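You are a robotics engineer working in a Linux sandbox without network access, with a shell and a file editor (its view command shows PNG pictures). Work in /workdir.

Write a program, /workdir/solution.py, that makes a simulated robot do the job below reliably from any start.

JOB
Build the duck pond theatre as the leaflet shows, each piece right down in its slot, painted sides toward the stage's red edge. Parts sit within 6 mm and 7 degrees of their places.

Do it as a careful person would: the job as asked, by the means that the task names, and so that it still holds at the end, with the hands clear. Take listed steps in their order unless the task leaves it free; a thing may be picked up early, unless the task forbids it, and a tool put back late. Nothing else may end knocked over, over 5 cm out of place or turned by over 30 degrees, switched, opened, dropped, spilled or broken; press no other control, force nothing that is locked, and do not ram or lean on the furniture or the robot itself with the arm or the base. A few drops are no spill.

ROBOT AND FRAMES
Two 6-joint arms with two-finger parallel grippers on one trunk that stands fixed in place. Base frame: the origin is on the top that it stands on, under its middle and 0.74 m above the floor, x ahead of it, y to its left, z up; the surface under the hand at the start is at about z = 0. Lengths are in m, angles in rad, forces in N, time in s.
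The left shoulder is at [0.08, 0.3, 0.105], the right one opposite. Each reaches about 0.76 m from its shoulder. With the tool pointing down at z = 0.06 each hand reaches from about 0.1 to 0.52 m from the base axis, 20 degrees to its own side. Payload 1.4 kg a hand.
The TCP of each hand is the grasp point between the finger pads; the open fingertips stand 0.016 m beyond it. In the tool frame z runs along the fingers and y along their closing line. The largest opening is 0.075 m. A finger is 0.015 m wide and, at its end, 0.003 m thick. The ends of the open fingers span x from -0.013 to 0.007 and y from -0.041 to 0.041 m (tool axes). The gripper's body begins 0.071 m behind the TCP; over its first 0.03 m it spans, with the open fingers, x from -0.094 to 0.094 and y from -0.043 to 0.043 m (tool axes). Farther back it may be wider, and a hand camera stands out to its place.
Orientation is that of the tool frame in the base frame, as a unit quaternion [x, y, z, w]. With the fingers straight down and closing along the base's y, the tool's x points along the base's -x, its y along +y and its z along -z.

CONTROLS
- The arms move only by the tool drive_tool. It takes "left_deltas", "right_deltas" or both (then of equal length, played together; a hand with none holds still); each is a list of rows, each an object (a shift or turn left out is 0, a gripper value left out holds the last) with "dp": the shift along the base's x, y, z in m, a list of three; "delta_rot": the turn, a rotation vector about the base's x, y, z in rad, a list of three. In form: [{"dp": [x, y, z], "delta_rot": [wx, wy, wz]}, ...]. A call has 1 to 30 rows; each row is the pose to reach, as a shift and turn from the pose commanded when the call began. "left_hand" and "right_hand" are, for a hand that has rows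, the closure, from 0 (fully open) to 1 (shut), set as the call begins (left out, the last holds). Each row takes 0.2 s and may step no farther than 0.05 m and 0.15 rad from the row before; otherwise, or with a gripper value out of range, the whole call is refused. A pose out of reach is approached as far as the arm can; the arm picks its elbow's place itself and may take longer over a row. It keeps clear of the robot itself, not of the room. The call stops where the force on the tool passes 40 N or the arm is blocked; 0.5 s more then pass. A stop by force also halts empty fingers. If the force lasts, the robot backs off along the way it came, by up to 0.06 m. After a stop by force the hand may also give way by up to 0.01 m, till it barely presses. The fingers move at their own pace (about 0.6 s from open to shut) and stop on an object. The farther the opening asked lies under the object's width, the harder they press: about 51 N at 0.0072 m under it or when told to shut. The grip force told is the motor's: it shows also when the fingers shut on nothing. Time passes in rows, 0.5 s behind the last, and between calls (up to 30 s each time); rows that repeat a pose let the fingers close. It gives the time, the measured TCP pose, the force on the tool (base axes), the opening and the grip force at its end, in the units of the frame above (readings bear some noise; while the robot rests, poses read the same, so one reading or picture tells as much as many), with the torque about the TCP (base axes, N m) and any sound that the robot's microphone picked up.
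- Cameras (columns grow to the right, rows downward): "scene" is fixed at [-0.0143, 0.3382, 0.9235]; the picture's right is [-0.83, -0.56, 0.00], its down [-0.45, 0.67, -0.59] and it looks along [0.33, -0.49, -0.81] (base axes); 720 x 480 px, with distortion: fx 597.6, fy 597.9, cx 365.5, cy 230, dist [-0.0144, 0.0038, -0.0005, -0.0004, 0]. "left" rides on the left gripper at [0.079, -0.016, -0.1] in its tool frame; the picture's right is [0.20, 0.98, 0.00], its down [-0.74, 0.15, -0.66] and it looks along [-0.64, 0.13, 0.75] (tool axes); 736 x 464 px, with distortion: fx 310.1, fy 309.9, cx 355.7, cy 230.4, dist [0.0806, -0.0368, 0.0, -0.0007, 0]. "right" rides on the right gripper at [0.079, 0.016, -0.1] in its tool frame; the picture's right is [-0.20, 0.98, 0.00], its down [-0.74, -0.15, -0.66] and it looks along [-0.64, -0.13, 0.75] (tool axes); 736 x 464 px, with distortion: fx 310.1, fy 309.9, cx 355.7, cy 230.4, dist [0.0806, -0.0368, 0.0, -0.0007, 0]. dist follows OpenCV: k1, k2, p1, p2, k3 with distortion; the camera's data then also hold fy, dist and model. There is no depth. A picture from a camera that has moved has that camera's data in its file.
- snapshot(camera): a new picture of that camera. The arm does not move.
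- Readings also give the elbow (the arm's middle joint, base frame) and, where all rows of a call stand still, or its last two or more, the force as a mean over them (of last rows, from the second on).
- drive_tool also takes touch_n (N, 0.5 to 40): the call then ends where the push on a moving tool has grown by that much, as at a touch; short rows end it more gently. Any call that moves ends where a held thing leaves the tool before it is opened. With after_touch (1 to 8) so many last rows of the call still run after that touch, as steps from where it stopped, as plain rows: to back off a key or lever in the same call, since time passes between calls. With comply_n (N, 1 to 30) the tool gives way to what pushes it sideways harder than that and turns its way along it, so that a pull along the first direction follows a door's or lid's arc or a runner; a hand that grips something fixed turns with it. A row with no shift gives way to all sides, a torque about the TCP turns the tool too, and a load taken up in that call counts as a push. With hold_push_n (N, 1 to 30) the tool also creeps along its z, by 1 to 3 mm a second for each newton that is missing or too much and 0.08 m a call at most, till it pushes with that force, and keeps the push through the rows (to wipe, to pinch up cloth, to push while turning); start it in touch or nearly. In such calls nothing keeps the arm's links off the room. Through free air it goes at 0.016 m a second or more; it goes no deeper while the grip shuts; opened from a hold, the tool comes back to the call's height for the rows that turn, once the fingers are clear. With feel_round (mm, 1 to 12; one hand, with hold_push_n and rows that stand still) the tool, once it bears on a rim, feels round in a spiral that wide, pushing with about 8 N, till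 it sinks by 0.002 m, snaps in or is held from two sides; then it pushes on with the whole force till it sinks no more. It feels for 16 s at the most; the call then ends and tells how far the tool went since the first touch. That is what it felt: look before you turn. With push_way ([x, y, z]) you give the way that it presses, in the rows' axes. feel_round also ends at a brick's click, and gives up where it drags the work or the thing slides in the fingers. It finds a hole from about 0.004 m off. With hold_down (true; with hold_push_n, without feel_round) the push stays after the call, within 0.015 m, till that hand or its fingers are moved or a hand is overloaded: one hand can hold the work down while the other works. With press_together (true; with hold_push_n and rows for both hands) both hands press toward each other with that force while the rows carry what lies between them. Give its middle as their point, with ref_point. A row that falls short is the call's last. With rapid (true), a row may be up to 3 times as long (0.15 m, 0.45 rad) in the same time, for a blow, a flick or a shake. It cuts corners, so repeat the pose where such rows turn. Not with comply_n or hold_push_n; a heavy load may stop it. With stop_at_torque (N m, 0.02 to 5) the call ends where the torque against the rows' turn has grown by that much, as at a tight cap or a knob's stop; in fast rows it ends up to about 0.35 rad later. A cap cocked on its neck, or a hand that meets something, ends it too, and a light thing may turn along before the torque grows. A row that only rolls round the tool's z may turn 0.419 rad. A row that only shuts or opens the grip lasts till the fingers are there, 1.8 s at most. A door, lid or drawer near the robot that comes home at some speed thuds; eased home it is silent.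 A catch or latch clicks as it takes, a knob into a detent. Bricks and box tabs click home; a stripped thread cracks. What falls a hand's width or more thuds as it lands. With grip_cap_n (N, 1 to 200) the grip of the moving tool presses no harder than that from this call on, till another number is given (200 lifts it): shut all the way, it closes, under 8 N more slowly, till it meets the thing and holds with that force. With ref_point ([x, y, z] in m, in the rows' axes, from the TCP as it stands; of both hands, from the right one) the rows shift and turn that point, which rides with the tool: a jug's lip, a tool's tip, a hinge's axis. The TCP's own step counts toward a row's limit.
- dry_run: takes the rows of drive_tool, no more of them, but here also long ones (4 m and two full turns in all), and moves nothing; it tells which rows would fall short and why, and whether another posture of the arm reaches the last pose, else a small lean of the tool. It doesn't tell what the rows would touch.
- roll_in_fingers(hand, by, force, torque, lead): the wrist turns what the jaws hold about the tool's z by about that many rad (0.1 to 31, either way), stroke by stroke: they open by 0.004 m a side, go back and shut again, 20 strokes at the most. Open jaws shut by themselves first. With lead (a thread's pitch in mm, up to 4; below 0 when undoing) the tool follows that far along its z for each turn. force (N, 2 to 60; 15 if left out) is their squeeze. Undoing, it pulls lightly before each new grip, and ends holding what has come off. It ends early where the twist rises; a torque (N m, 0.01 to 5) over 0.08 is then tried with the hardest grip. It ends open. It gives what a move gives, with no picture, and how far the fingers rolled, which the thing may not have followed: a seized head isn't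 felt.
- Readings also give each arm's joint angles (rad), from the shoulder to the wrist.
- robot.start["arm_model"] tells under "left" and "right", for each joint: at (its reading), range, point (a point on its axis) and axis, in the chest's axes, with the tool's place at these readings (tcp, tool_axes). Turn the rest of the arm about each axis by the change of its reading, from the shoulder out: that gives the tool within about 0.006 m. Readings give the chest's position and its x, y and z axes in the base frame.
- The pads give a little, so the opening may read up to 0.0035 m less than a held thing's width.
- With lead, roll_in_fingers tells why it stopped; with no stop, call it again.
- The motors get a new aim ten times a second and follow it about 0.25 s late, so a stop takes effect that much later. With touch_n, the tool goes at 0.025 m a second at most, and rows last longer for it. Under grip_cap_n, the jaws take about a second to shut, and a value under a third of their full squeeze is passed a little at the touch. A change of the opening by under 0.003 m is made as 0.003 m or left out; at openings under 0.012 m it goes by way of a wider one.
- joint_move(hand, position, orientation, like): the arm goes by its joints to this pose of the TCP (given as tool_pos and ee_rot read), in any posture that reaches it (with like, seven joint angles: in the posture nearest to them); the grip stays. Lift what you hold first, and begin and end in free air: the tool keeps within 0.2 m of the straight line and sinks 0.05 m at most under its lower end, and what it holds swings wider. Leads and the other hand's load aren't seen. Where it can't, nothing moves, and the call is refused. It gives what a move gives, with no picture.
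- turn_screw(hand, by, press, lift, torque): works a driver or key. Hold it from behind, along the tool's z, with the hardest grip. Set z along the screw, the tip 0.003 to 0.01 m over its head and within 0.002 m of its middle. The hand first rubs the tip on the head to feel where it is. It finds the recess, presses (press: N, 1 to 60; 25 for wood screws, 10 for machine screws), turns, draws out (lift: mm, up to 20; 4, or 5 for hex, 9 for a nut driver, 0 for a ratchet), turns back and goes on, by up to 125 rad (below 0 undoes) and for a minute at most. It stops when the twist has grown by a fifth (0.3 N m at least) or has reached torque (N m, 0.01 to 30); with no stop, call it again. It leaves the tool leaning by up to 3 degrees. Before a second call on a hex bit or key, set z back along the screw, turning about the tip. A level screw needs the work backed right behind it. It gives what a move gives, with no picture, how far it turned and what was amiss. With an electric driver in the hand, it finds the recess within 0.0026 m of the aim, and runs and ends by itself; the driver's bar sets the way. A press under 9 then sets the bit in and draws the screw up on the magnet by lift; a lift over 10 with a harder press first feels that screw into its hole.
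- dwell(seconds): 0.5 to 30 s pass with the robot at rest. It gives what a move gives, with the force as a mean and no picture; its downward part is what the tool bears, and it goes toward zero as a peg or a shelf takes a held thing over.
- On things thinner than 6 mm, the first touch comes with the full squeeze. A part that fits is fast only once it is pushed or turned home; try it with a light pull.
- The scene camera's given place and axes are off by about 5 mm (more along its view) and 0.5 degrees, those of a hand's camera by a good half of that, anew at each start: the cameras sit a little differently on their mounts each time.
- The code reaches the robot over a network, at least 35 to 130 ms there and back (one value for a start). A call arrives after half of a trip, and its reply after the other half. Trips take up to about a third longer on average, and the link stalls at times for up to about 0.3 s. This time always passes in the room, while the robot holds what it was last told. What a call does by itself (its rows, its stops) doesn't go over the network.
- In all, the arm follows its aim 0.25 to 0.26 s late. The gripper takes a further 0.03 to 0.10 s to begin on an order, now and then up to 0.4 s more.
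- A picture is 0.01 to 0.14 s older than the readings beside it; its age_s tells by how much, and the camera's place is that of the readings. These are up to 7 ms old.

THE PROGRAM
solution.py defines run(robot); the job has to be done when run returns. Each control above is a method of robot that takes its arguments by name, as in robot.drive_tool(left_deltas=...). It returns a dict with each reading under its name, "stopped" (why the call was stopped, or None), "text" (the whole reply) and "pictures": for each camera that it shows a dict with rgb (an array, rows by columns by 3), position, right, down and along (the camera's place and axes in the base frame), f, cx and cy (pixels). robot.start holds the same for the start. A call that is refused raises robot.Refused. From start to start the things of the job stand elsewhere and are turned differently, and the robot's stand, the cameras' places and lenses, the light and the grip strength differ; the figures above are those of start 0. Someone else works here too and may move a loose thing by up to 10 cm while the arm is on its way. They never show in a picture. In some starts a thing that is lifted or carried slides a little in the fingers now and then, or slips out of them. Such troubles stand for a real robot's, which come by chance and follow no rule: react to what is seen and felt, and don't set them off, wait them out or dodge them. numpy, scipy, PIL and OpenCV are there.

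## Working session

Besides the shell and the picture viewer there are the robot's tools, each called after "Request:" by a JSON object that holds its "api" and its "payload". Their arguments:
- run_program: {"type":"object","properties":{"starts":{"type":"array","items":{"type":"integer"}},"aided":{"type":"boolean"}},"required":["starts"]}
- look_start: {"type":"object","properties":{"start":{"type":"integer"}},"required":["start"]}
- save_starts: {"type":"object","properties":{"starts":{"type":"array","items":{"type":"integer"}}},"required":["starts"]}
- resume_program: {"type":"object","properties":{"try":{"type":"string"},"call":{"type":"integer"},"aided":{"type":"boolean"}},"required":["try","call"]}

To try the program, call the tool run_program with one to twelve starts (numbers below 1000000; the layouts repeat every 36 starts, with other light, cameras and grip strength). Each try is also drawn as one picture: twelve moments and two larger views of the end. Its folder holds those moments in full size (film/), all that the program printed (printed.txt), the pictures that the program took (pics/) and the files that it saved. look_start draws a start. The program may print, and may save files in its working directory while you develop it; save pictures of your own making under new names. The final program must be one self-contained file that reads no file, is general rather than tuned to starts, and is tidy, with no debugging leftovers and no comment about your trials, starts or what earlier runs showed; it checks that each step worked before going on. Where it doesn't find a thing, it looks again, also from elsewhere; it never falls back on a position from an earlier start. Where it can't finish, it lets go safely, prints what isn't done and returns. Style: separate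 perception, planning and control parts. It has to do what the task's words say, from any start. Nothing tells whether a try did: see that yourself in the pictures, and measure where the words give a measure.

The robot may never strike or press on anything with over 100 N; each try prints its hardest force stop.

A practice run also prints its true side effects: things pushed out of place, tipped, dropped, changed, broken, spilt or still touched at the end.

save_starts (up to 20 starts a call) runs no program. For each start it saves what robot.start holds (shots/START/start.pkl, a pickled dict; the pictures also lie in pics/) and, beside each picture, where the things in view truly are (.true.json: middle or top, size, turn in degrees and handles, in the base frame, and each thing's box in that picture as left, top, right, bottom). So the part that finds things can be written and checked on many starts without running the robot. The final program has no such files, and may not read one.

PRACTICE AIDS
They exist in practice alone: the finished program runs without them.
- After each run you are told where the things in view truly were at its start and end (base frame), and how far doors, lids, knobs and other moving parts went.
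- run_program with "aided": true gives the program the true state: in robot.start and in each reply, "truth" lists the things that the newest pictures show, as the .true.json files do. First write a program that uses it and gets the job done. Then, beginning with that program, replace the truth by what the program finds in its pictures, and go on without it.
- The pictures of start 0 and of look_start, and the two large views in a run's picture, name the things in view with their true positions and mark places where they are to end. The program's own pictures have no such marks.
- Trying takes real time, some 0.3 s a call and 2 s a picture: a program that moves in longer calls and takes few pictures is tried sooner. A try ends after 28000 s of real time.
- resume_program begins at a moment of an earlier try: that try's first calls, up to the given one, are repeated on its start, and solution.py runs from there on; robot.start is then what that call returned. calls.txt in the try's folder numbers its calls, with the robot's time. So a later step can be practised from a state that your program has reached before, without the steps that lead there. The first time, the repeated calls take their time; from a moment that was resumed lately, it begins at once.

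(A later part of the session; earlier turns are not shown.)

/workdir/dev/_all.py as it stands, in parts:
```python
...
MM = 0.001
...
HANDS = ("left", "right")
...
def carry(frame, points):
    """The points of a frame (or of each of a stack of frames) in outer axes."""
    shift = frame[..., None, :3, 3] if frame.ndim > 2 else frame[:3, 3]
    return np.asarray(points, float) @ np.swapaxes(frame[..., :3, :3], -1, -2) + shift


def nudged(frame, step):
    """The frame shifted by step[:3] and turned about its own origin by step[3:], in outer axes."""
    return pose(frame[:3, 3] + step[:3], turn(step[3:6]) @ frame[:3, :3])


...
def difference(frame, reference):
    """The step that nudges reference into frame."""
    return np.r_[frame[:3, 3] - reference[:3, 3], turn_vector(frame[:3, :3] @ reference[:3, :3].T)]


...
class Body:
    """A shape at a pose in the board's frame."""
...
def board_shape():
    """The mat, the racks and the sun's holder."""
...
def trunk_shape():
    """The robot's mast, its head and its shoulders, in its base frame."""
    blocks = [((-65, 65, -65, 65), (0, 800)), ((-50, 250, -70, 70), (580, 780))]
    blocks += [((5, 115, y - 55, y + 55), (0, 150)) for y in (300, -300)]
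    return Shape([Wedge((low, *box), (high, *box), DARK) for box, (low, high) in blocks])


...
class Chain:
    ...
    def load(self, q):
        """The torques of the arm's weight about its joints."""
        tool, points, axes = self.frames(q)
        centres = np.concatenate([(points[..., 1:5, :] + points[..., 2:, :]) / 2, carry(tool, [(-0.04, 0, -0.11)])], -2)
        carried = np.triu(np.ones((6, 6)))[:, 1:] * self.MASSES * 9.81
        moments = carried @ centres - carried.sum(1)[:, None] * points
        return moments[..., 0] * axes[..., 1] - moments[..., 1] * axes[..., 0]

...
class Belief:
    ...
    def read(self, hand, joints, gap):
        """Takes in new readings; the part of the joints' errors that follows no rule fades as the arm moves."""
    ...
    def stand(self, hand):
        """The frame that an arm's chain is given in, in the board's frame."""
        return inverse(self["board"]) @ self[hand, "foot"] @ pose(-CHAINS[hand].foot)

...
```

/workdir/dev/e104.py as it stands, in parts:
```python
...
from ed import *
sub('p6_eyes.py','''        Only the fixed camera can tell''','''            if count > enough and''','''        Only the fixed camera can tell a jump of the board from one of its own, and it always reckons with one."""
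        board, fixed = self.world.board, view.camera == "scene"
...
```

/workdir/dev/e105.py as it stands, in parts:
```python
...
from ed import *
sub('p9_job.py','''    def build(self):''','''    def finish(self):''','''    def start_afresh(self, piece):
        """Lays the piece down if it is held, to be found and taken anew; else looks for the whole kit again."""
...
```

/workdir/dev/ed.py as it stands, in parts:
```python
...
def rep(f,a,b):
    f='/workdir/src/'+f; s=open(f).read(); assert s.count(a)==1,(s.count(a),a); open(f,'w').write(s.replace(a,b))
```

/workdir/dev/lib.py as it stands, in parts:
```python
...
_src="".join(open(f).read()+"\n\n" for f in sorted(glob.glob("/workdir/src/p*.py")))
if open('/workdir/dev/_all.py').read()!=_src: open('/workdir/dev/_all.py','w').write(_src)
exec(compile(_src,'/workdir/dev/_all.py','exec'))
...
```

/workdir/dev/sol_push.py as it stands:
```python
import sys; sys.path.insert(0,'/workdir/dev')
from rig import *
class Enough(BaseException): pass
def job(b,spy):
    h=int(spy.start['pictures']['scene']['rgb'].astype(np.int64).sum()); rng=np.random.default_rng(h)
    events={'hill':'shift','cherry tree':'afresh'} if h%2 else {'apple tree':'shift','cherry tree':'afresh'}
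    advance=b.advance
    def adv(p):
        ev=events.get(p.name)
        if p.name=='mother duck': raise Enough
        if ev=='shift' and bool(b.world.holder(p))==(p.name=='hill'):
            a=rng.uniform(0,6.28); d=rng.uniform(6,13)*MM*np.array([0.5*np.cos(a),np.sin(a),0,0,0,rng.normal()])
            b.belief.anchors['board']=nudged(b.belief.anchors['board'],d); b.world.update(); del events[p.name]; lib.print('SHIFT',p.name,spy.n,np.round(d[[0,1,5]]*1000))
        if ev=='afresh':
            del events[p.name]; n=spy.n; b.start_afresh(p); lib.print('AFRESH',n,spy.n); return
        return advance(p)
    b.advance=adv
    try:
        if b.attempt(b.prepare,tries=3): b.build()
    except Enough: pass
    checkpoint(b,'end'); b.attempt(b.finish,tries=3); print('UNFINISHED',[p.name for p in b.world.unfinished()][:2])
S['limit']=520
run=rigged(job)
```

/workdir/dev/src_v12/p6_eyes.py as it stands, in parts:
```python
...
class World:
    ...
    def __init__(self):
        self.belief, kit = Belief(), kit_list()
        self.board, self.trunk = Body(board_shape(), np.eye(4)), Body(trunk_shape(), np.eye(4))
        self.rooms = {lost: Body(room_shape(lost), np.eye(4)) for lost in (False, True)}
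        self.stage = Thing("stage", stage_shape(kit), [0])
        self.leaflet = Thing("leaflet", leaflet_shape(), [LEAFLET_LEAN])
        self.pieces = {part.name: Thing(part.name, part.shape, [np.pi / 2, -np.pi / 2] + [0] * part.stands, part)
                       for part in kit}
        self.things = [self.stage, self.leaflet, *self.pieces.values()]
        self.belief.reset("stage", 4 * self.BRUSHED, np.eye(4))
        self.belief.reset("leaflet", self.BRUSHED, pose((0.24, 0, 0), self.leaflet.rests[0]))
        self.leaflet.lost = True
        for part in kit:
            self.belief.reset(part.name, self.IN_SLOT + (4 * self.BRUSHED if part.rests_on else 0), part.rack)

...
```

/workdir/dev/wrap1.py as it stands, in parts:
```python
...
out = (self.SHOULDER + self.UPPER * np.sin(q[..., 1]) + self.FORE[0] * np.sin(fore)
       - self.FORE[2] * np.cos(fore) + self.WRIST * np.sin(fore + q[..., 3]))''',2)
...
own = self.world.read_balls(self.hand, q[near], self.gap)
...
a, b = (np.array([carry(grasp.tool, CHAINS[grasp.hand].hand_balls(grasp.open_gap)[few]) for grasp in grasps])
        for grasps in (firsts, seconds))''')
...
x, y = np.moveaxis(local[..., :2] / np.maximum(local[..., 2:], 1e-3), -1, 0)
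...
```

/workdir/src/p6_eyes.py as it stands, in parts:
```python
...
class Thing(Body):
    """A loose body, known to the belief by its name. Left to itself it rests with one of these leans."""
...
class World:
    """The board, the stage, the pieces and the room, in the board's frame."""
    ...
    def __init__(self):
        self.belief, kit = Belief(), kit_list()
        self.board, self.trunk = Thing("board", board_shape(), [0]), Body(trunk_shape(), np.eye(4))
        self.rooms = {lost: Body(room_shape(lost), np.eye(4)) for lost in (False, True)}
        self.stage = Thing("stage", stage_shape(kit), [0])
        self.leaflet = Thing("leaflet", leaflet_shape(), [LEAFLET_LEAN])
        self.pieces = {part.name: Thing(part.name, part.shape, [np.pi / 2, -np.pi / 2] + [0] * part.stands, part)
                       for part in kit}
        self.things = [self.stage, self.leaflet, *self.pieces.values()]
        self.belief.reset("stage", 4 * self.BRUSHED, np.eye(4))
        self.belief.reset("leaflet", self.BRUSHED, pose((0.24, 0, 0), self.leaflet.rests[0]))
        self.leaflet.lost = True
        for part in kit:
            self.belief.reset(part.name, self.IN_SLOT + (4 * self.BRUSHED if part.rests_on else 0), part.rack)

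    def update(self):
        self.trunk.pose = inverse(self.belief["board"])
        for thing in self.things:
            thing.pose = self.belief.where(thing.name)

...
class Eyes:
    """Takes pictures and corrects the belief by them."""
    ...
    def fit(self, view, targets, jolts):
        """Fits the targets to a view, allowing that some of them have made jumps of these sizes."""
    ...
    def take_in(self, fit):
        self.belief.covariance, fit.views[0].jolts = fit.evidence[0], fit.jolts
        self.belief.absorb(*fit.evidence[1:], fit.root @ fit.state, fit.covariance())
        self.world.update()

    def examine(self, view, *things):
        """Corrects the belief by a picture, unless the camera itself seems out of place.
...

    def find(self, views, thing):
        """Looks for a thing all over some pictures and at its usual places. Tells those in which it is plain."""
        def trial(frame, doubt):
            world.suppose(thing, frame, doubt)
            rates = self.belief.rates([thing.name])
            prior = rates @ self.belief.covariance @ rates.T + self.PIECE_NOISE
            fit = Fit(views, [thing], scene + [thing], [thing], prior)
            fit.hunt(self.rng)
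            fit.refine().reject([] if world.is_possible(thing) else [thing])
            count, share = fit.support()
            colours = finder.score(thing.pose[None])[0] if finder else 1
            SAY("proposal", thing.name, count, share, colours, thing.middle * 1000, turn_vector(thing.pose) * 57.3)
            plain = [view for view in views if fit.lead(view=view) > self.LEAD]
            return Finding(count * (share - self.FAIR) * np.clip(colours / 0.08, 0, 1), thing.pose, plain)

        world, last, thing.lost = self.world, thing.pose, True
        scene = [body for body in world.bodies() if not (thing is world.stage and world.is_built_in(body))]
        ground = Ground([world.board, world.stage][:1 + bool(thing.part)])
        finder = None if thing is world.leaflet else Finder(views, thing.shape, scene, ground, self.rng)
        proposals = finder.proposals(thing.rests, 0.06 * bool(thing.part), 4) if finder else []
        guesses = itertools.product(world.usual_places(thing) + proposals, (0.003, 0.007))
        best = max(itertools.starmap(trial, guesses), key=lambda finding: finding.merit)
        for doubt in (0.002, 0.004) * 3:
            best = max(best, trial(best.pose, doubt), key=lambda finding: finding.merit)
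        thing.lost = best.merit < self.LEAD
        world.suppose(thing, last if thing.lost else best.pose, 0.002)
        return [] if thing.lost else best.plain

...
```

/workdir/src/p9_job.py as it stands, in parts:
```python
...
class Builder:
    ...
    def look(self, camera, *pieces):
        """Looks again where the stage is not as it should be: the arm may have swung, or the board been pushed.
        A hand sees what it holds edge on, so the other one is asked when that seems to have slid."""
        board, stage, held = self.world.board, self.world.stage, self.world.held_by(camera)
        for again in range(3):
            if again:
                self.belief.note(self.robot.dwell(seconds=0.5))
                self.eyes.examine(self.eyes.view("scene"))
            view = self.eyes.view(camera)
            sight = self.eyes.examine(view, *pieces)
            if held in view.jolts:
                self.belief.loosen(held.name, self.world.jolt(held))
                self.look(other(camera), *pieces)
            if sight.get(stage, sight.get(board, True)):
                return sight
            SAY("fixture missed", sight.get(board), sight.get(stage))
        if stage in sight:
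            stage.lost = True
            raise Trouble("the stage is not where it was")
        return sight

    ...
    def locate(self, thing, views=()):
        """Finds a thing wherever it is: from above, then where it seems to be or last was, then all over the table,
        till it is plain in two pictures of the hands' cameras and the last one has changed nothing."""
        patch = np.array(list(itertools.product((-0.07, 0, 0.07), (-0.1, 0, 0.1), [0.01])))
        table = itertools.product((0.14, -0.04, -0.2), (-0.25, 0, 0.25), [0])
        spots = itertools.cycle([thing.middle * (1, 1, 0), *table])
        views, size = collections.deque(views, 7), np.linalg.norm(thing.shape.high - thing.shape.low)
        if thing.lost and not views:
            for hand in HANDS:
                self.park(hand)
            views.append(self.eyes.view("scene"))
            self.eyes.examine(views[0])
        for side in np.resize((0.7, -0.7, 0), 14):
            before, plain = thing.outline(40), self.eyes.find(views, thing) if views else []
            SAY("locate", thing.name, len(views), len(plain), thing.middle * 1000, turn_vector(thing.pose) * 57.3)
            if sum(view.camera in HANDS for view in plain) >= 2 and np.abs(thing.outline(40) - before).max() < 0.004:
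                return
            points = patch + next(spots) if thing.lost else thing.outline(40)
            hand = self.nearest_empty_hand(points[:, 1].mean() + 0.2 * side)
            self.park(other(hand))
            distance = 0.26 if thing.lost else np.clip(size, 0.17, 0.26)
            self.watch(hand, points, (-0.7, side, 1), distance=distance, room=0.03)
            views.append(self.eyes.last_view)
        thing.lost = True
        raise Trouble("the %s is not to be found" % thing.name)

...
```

```bash
cd /workdir && cp dev/src_v12/p6_eyes.py src/ && cat > dev/e106.py <<'E'
import sys; sys.path.insert(0,'/workdir/dev')
from ed import *
rep('p6_eyes.py','''        self.board, self.trunk = Body(board_shape(), np.eye(4)), Body(trunk_shape(), np.eye(4))
''','''        self.board, self.trunk = Thing("board", board_shape(), [0]), Body(trunk_shape(), np.eye(4))
''')
rep('p6_eyes.py','''    def find(self, views, thing):
''','''    def follow_board(self):
        """Sees whether the board has been pushed, which only the fixed camera can tell from an error of its own.
        Tells its view."""
        view, board = self.view("scene"), self.world.board
        best = max((self.fit(view, [board], {board: size}) for size in (0.5, 1, 2, 3)), key=lambda fit: fit.merit)
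        if best.leads[board] > self.LEAD:
            self.take_in(best)
        self.examine(view)
        return view

    def find(self, views, thing):
''')
rep('p9_job.py','''                self.eyes.examine(self.eyes.view("scene"))
''','''                self.eyes.follow_board()
''')
rep('p9_job.py','''            if sight.get(stage, sight.get(board, True)):
                return sight
''','''            if sight.get(stage, sight.get(board, True)) and (again or stage not in view.jolts):
                return sight
''')
rep('p9_job.py','''            views.append(self.eyes.view("scene"))
            self.eyes.examine(views[0])
''','''            views.append(self.eyes.follow_board())
''')
E
python3 dev/e106.py; grep -c "jolted.*stage" runs/02[789]*/full.txt runs/03*/full.txt | grep -v ":0"; cat > dev/t102.py <<'E'
"""scene pictures late in dev runs, with the belief's board falsely shifted"""
import sys; sys.path.insert(0,'/workdir/dev')
import lib,rig
from lib import *
lib.SAY=lambda *a:None; lib.REPORT=lambda *a:None
rng=np.random.default_rng(0)
class R:
    def snapshot(s,camera): return {'pictures':{camera:s.p}}
for f in sorted(glob.glob('/workdir/runs/032*')+glob.glob('/workdir/runs/029*')):
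    run,st=int(f.split('/')[-1][:3]),f.split('start')[-1]; d=rig.load(run,st)
    vs=[v for v in d['views'] if v['camera']=='scene']; v=vs[-1]
    if v['n']<20 and rng.random()<0.4: continue
    ns=[int(x[-8:-4]) for x in glob.glob(f+'/state/*')]; cp=max([n for n in ns if n<v['n']] or [min(ns)]); out=[]
    for size,counter in ((0,0),(4,0),(8,0),(13,0),(25,0),(8,1),(13,1)):
        w=World(); s=pickle.load(open(f+'/state/%04d.pkl'%cp,'rb')); b=w.belief; b.__dict__.update(s['belief'])
        for p in w.things: p.lost=s['lost'][p.name]
        r=R(); e=Eyes(r,w)
        for h in HANDS: b.read(h,v['readings'][h],v['gaps'][h])
        where=lambda: np.array([carry(b.stand(h),[(0.3,-0.15,0),(0.4,-0.45,0),(0.4,0.1,0)]) for h in HANDS]); t0=where(); a=rng.uniform(0,6.28)
        st0=b['stage']; shift=size*MM*np.array([0.3*np.cos(a),np.sign(np.sin(a)),0,0,0,0.5*rng.normal()])
        b.anchors['board']=nudged(b.anchors['board'],shift)
        if counter: b.anchors['stage']=nudged(b.anchors['stage'],-shift)
        r.p=dict(v['pic']); r.p['rgb']=v['pic']['rgb']; view=e.follow_board()
        out.append('%s %.1f/%.1f'%(''.join(k.name[0] for k in view.jolts),np.linalg.norm(where()-t0,axis=2).max()*1000,np.linalg.norm(difference(b['stage'],st0)[:2])*1000))
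    print(st,v['n'],v['sup'][0][0]//1,out)
E
time python3 dev/t102.py
```

```text
runs/027_start226/full.txt:1
runs/027_start406/full.txt:2
runs/027_start500013/full.txt:1
runs/027_start500035/full.txt:1
runs/034_start954021/full.txt:2
699990 12 810.0 [' 0.6/0.0', ' 0.6/0.0', ' 1.0/0.0', ' 1.3/0.0', ' 0.8/0.0', 's 0.6/0.1', 's 0.6/0.1']
699997 13 373.0 [' 0.4/0.0', ' 0.4/0.0', ' 0.5/0.0', ' 0.9/0.0', ' 0.3/0.0', 's 0.7/0.4', 's 0.3/0.4']
700005 12 175.0 [' 0.6/0.0', ' 1.2/0.0', ' 0.7/0.0', ' 0.6/0.0', ' 0.5/0.0', ' 2.9/8.2', ' 1.7/13.0']
700010 85 353.0 [' 0.7/0.0', ' 0.7/0.0', ' 1.4/0.0', ' 0.9/0.0', ' 1.2/0.0', 's 1.6/0.5', 's 1.1/0.9']
700012 13 392.0 [' 0.2/0.0', ' 0.3/0.0', ' 0.3/0.0', ' 0.3/0.0', ' 0.2/0.0', ' 4.6/8.3', 's 0.6/0.2']
936000 13 791.0 [' 0.5/0.0', ' 0.3/0.0', ' 0.8/0.0', ' 1.2/0.0', ' 0.5/0.0', 's 0.9/0.1', 's 0.6/0.1']
936002 13 853.0 [' 0.4/0.0', ' 0.5/0.0', ' 0.8/0.0', ' 0.4/0.0', ' 0.4/0.0', 's 0.4/0.0', 's 0.3/0.1']
936004 412 1040.0 [' 0.6/0.0', ' 0.6/0.0', ' 0.6/0.0', ' 0.6/0.0', ' 0.8/0.0', 's 0.7/0.4', 's 1.1/0.4']
936009 494 380.0 [' 1.0/0.0', ' 0.8/0.0', ' 1.1/0.0', ' 1.1/0.0', ' 1.3/0.0', 's 1.4/1.1', 's 1.0/1.9']
936012 13 830.0 [' 0.4/0.0', ' 0.4/0.0', ' 0.7/0.0', ' 0.4/0.0', ' 0.7/0.0', 's 0.7/0.0', 's 0.5/0.0']
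936021 633 1076.0 [' 1.3/0.0', ' 1.3/0.0', ' 1.3/0.0', ' 1.3/0.0', ' 1.0/0.0', 's 1.3/0.3', 's 1.3/0.3']
936026 12 439.0 [' 0.3/0.0', ' 0.3/0.0', ' 0.6/0.0', ' 0.3/0.0', ' 0.7/0.0', 's 0.9/0.8', 's 1.3/0.7']
936034 13 836.0 [' 0.3/0.0', ' 0.3/0.0', ' 0.7/0.0', ' 0.4/0.0', ' 0.6/0.0', 's 0.3/0.1', 's 0.3/0.2']
936035 13 330.0 [' 0.1/0.0', ' 0.2/0.0', ' 0.3/0.0', ' 1.1/0.0', ' 0.3/0.0', ' 2.3/8.2', 's 1.4/0.7']
real	1m29.261s
user	1m28.574s
sys	0m0.792s
```

```bash
cd /workdir && cat > dev/e107.py <<'E'
import sys; sys.path.insert(0,'/workdir/dev')
from ed import *
rep('p6_eyes.py','''        best = max((self.fit(view, [board], {board: size}) for size in (0.5, 1, 2, 3)), key=lambda fit: fit.merit)
        if best.leads[board] > self.LEAD:
''','''        fits = (self.fit(view, [board], {board: size}) for size in (0.5, 1, 2, 3))
        best = max(fits, key=lambda fit: fit.merit - 0.04 * fit.jolts[board])
        if best.leads[board] > 5 * self.LEAD:
''')
E
python3 dev/e107.py; python3 dev/t102.py; cp dev/sol_push.py solution.py; timeout 300 python3 dev/fake.py 0 2>&1 | tail -4; python3 dev/build.py; python3 dev/unused.py solution.py; awk 'length>120' solution.py; diff dev/final_033.py solution.py
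```

```text
699990 12 810.0 [' 0.6/0.0', ' 0.6/0.0', ' 1.0/0.0', ' 1.3/0.0', ' 0.8/0.0', 's 0.6/0.1', 's 0.9/0.1']
699997 13 373.0 [' 0.4/0.0', ' 0.5/0.0', ' 0.9/0.0', ' 0.9/0.0', ' 0.6/0.0', 's 0.7/0.4', 's 0.9/0.4']
700005 12 175.0 [' 0.4/0.0', ' 1.2/0.0', ' 2.7/0.0', ' 3.2/0.0', ' 2.0/0.0', ' 2.9/8.2', ' 1.7/13.0']
700010 85 353.0 [' 0.7/0.0', ' 0.7/0.0', ' 1.4/0.0', ' 0.9/0.0', ' 2.0/0.0', 's 1.6/0.5', 's 1.1/0.9']
700012 13 392.0 [' 0.2/0.0', ' 0.3/0.0', ' 0.3/0.0', ' 1.2/0.0', ' 0.2/0.0', ' 4.6/8.3', 's 1.5/0.4']
936000 13 791.0 [' 0.4/0.0', ' 0.3/0.0', ' 0.8/0.0', ' 1.2/0.0', ' 0.5/0.0', 's 0.9/0.1', 's 1.1/0.1']
936002 13 853.0 [' 0.4/0.0', ' 0.5/0.0', ' 0.8/0.0', ' 0.4/0.0', ' 0.4/0.0', 's 0.4/0.0', 's 0.4/0.1']
936004 412 1040.0 [' 0.6/0.0', ' 0.6/0.0', ' 0.7/0.0', ' 0.8/0.0', ' 0.8/0.0', 's 0.8/0.4', 's 1.1/0.4']
936009 494 380.0 [' 0.9/0.0', ' 0.8/0.0', ' 2.7/0.0', ' 4.1/0.0', ' 2.5/0.0', 's 1.4/1.1', 's 4.4/3.0']
936012 13 830.0 [' 0.4/0.0', ' 0.3/0.0', ' 0.7/0.0', ' 1.0/0.0', ' 0.7/0.0', 's 0.7/0.0', 's 1.0/0.1']
936021 633 1076.0 [' 1.2/0.0', ' 1.2/0.0', ' 1.3/0.0', ' 1.4/0.0', ' 1.0/0.0', 's 1.3/0.3', 's 1.3/0.3']
936026 12 439.0 [' 0.3/0.0', ' 0.3/0.0', ' 0.6/0.0', ' 1.1/0.0', ' 0.7/0.0', 's 0.9/0.8', 's 1.3/0.7']
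936034 13 836.0 [' 0.3/0.0', ' 0.2/0.0', ' 0.7/0.0', ' 0.8/0.0', ' 0.6/0.0', 's 0.7/0.1', 's 1.0/0.2']
936035 13 330.0 [' 0.1/0.0', ' 0.5/0.0', ' 0.8/0.0', ' 1.1/0.0', ' 0.7/0.0', ' 2.3/8.2', 's 1.4/0.7']
AFRESH 156 181
UNFINISHED ['mother duck', 'first duckling']
calls 245 real 52 in calls 0 cpu 52 MB 204
rows 1858
2889 lines
unused def run 2883
1279c1279
<         self.board, self.trunk = Body(board_shape(), np.eye(4)), Body(trunk_shape(), np.eye(4))
---
>         self.board, self.trunk = Thing("board", board_shape(), [0]), Body(trunk_shape(), np.eye(4))
1543a1544,1554
>     def follow_board(self):
>         """Sees whether the board has been pushed, which only the fixed camera can tell from an error of its own.
>         Tells its view."""
>         view, board = self.view("scene"), self.world.board
>         fits = (self.fit(view, [board], {board: size}) for size in (0.5, 1, 2, 3))
>         best = max(fits, key=lambda fit: fit.merit - 0.04 * fit.jolts[board])
>         if best.leads[board] > 5 * self.LEAD:
>             self.take_in(best)
>         self.examine(view)
>         return view
> 
1719c1730,1731
<         """The best straight shift in the plane of the pads that takes the fingers clear, and the clearance on it."""
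---
>         """The best straight shift in the plane of the pads that takes the fingers clear, and the clearance on it.
>         Close over the board it never dips, for the fingertips would catch on a rack."""
1721c1733
<         for angle in np.radians([0, 20, -20, 40, -40, 65, -65, 90, -90]):
---
>         for angle in np.radians([0, 20, -20, 40, -40, 65, -65, 78, -78, 90, -90]):
1722a1735,1736
>             if way[2] < -0.05 and tool[2, 3] < 0.08:
>                 continue
2373c2387
<         """Looks again where the stage is not as it should be, for the arm may still have been swinging.
---
>         """Looks again where the stage is not as it should be: the arm may have swung, or the board been pushed.
2376c2390,2393
<         for _ in range(3):
---
>         for again in range(3):
>             if again:
>                 self.belief.note(self.robot.dwell(seconds=0.5))
>                 self.eyes.follow_board()
2382c2399
<             if sight.get(stage, sight.get(board, True)):
---
>             if sight.get(stage, sight.get(board, True)) and (again or stage not in view.jolts):
2384d2400
<             self.belief.note(self.robot.dwell(seconds=0.5))
2428,2429c2444
<             views.append(self.eyes.view("scene"))
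<             self.eyes.examine(views[0])
---
>             views.append(self.eyes.follow_board())
2540a2556,2557
>         if np.linalg.norm(difference(arm.tool, grasp.aim(piece.pose, planned))[:3]) > 0.02:
>             raise Trouble("the fingers have caught on their way to the %s" % piece.name)
2836a2854,2861
>     def start_afresh(self, piece):
>         """Lays the piece down if it is held, to be found and taken anew; else looks for the whole kit again."""
>         if self.world.holder(piece):
>             return self.put_down(piece)
>         for hand in HANDS:
>             self.park(hand)
>         return self.prepare()
> 
2839c2864
<         A held piece with which one step after another fails is laid down, to be found and taken afresh."""
---
>         Where one step after another fails, it starts afresh."""
2846,2847c2871,2872
<             stuck = failures % 6 == 5 and self.world.holder(piece)
<             failures = 0 if self.attempt(self.put_down if stuck else self.advance, piece) else failures + 1
---
>             step = self.start_afresh if failures % 6 == 5 else self.advance
>             failures = 0 if self.attempt(step, piece) else failures + 1
```

```bash
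cd /workdir && cp solution.py dev/final_035.py && ls runs | grep -c "start9900"
```

```text
0
```

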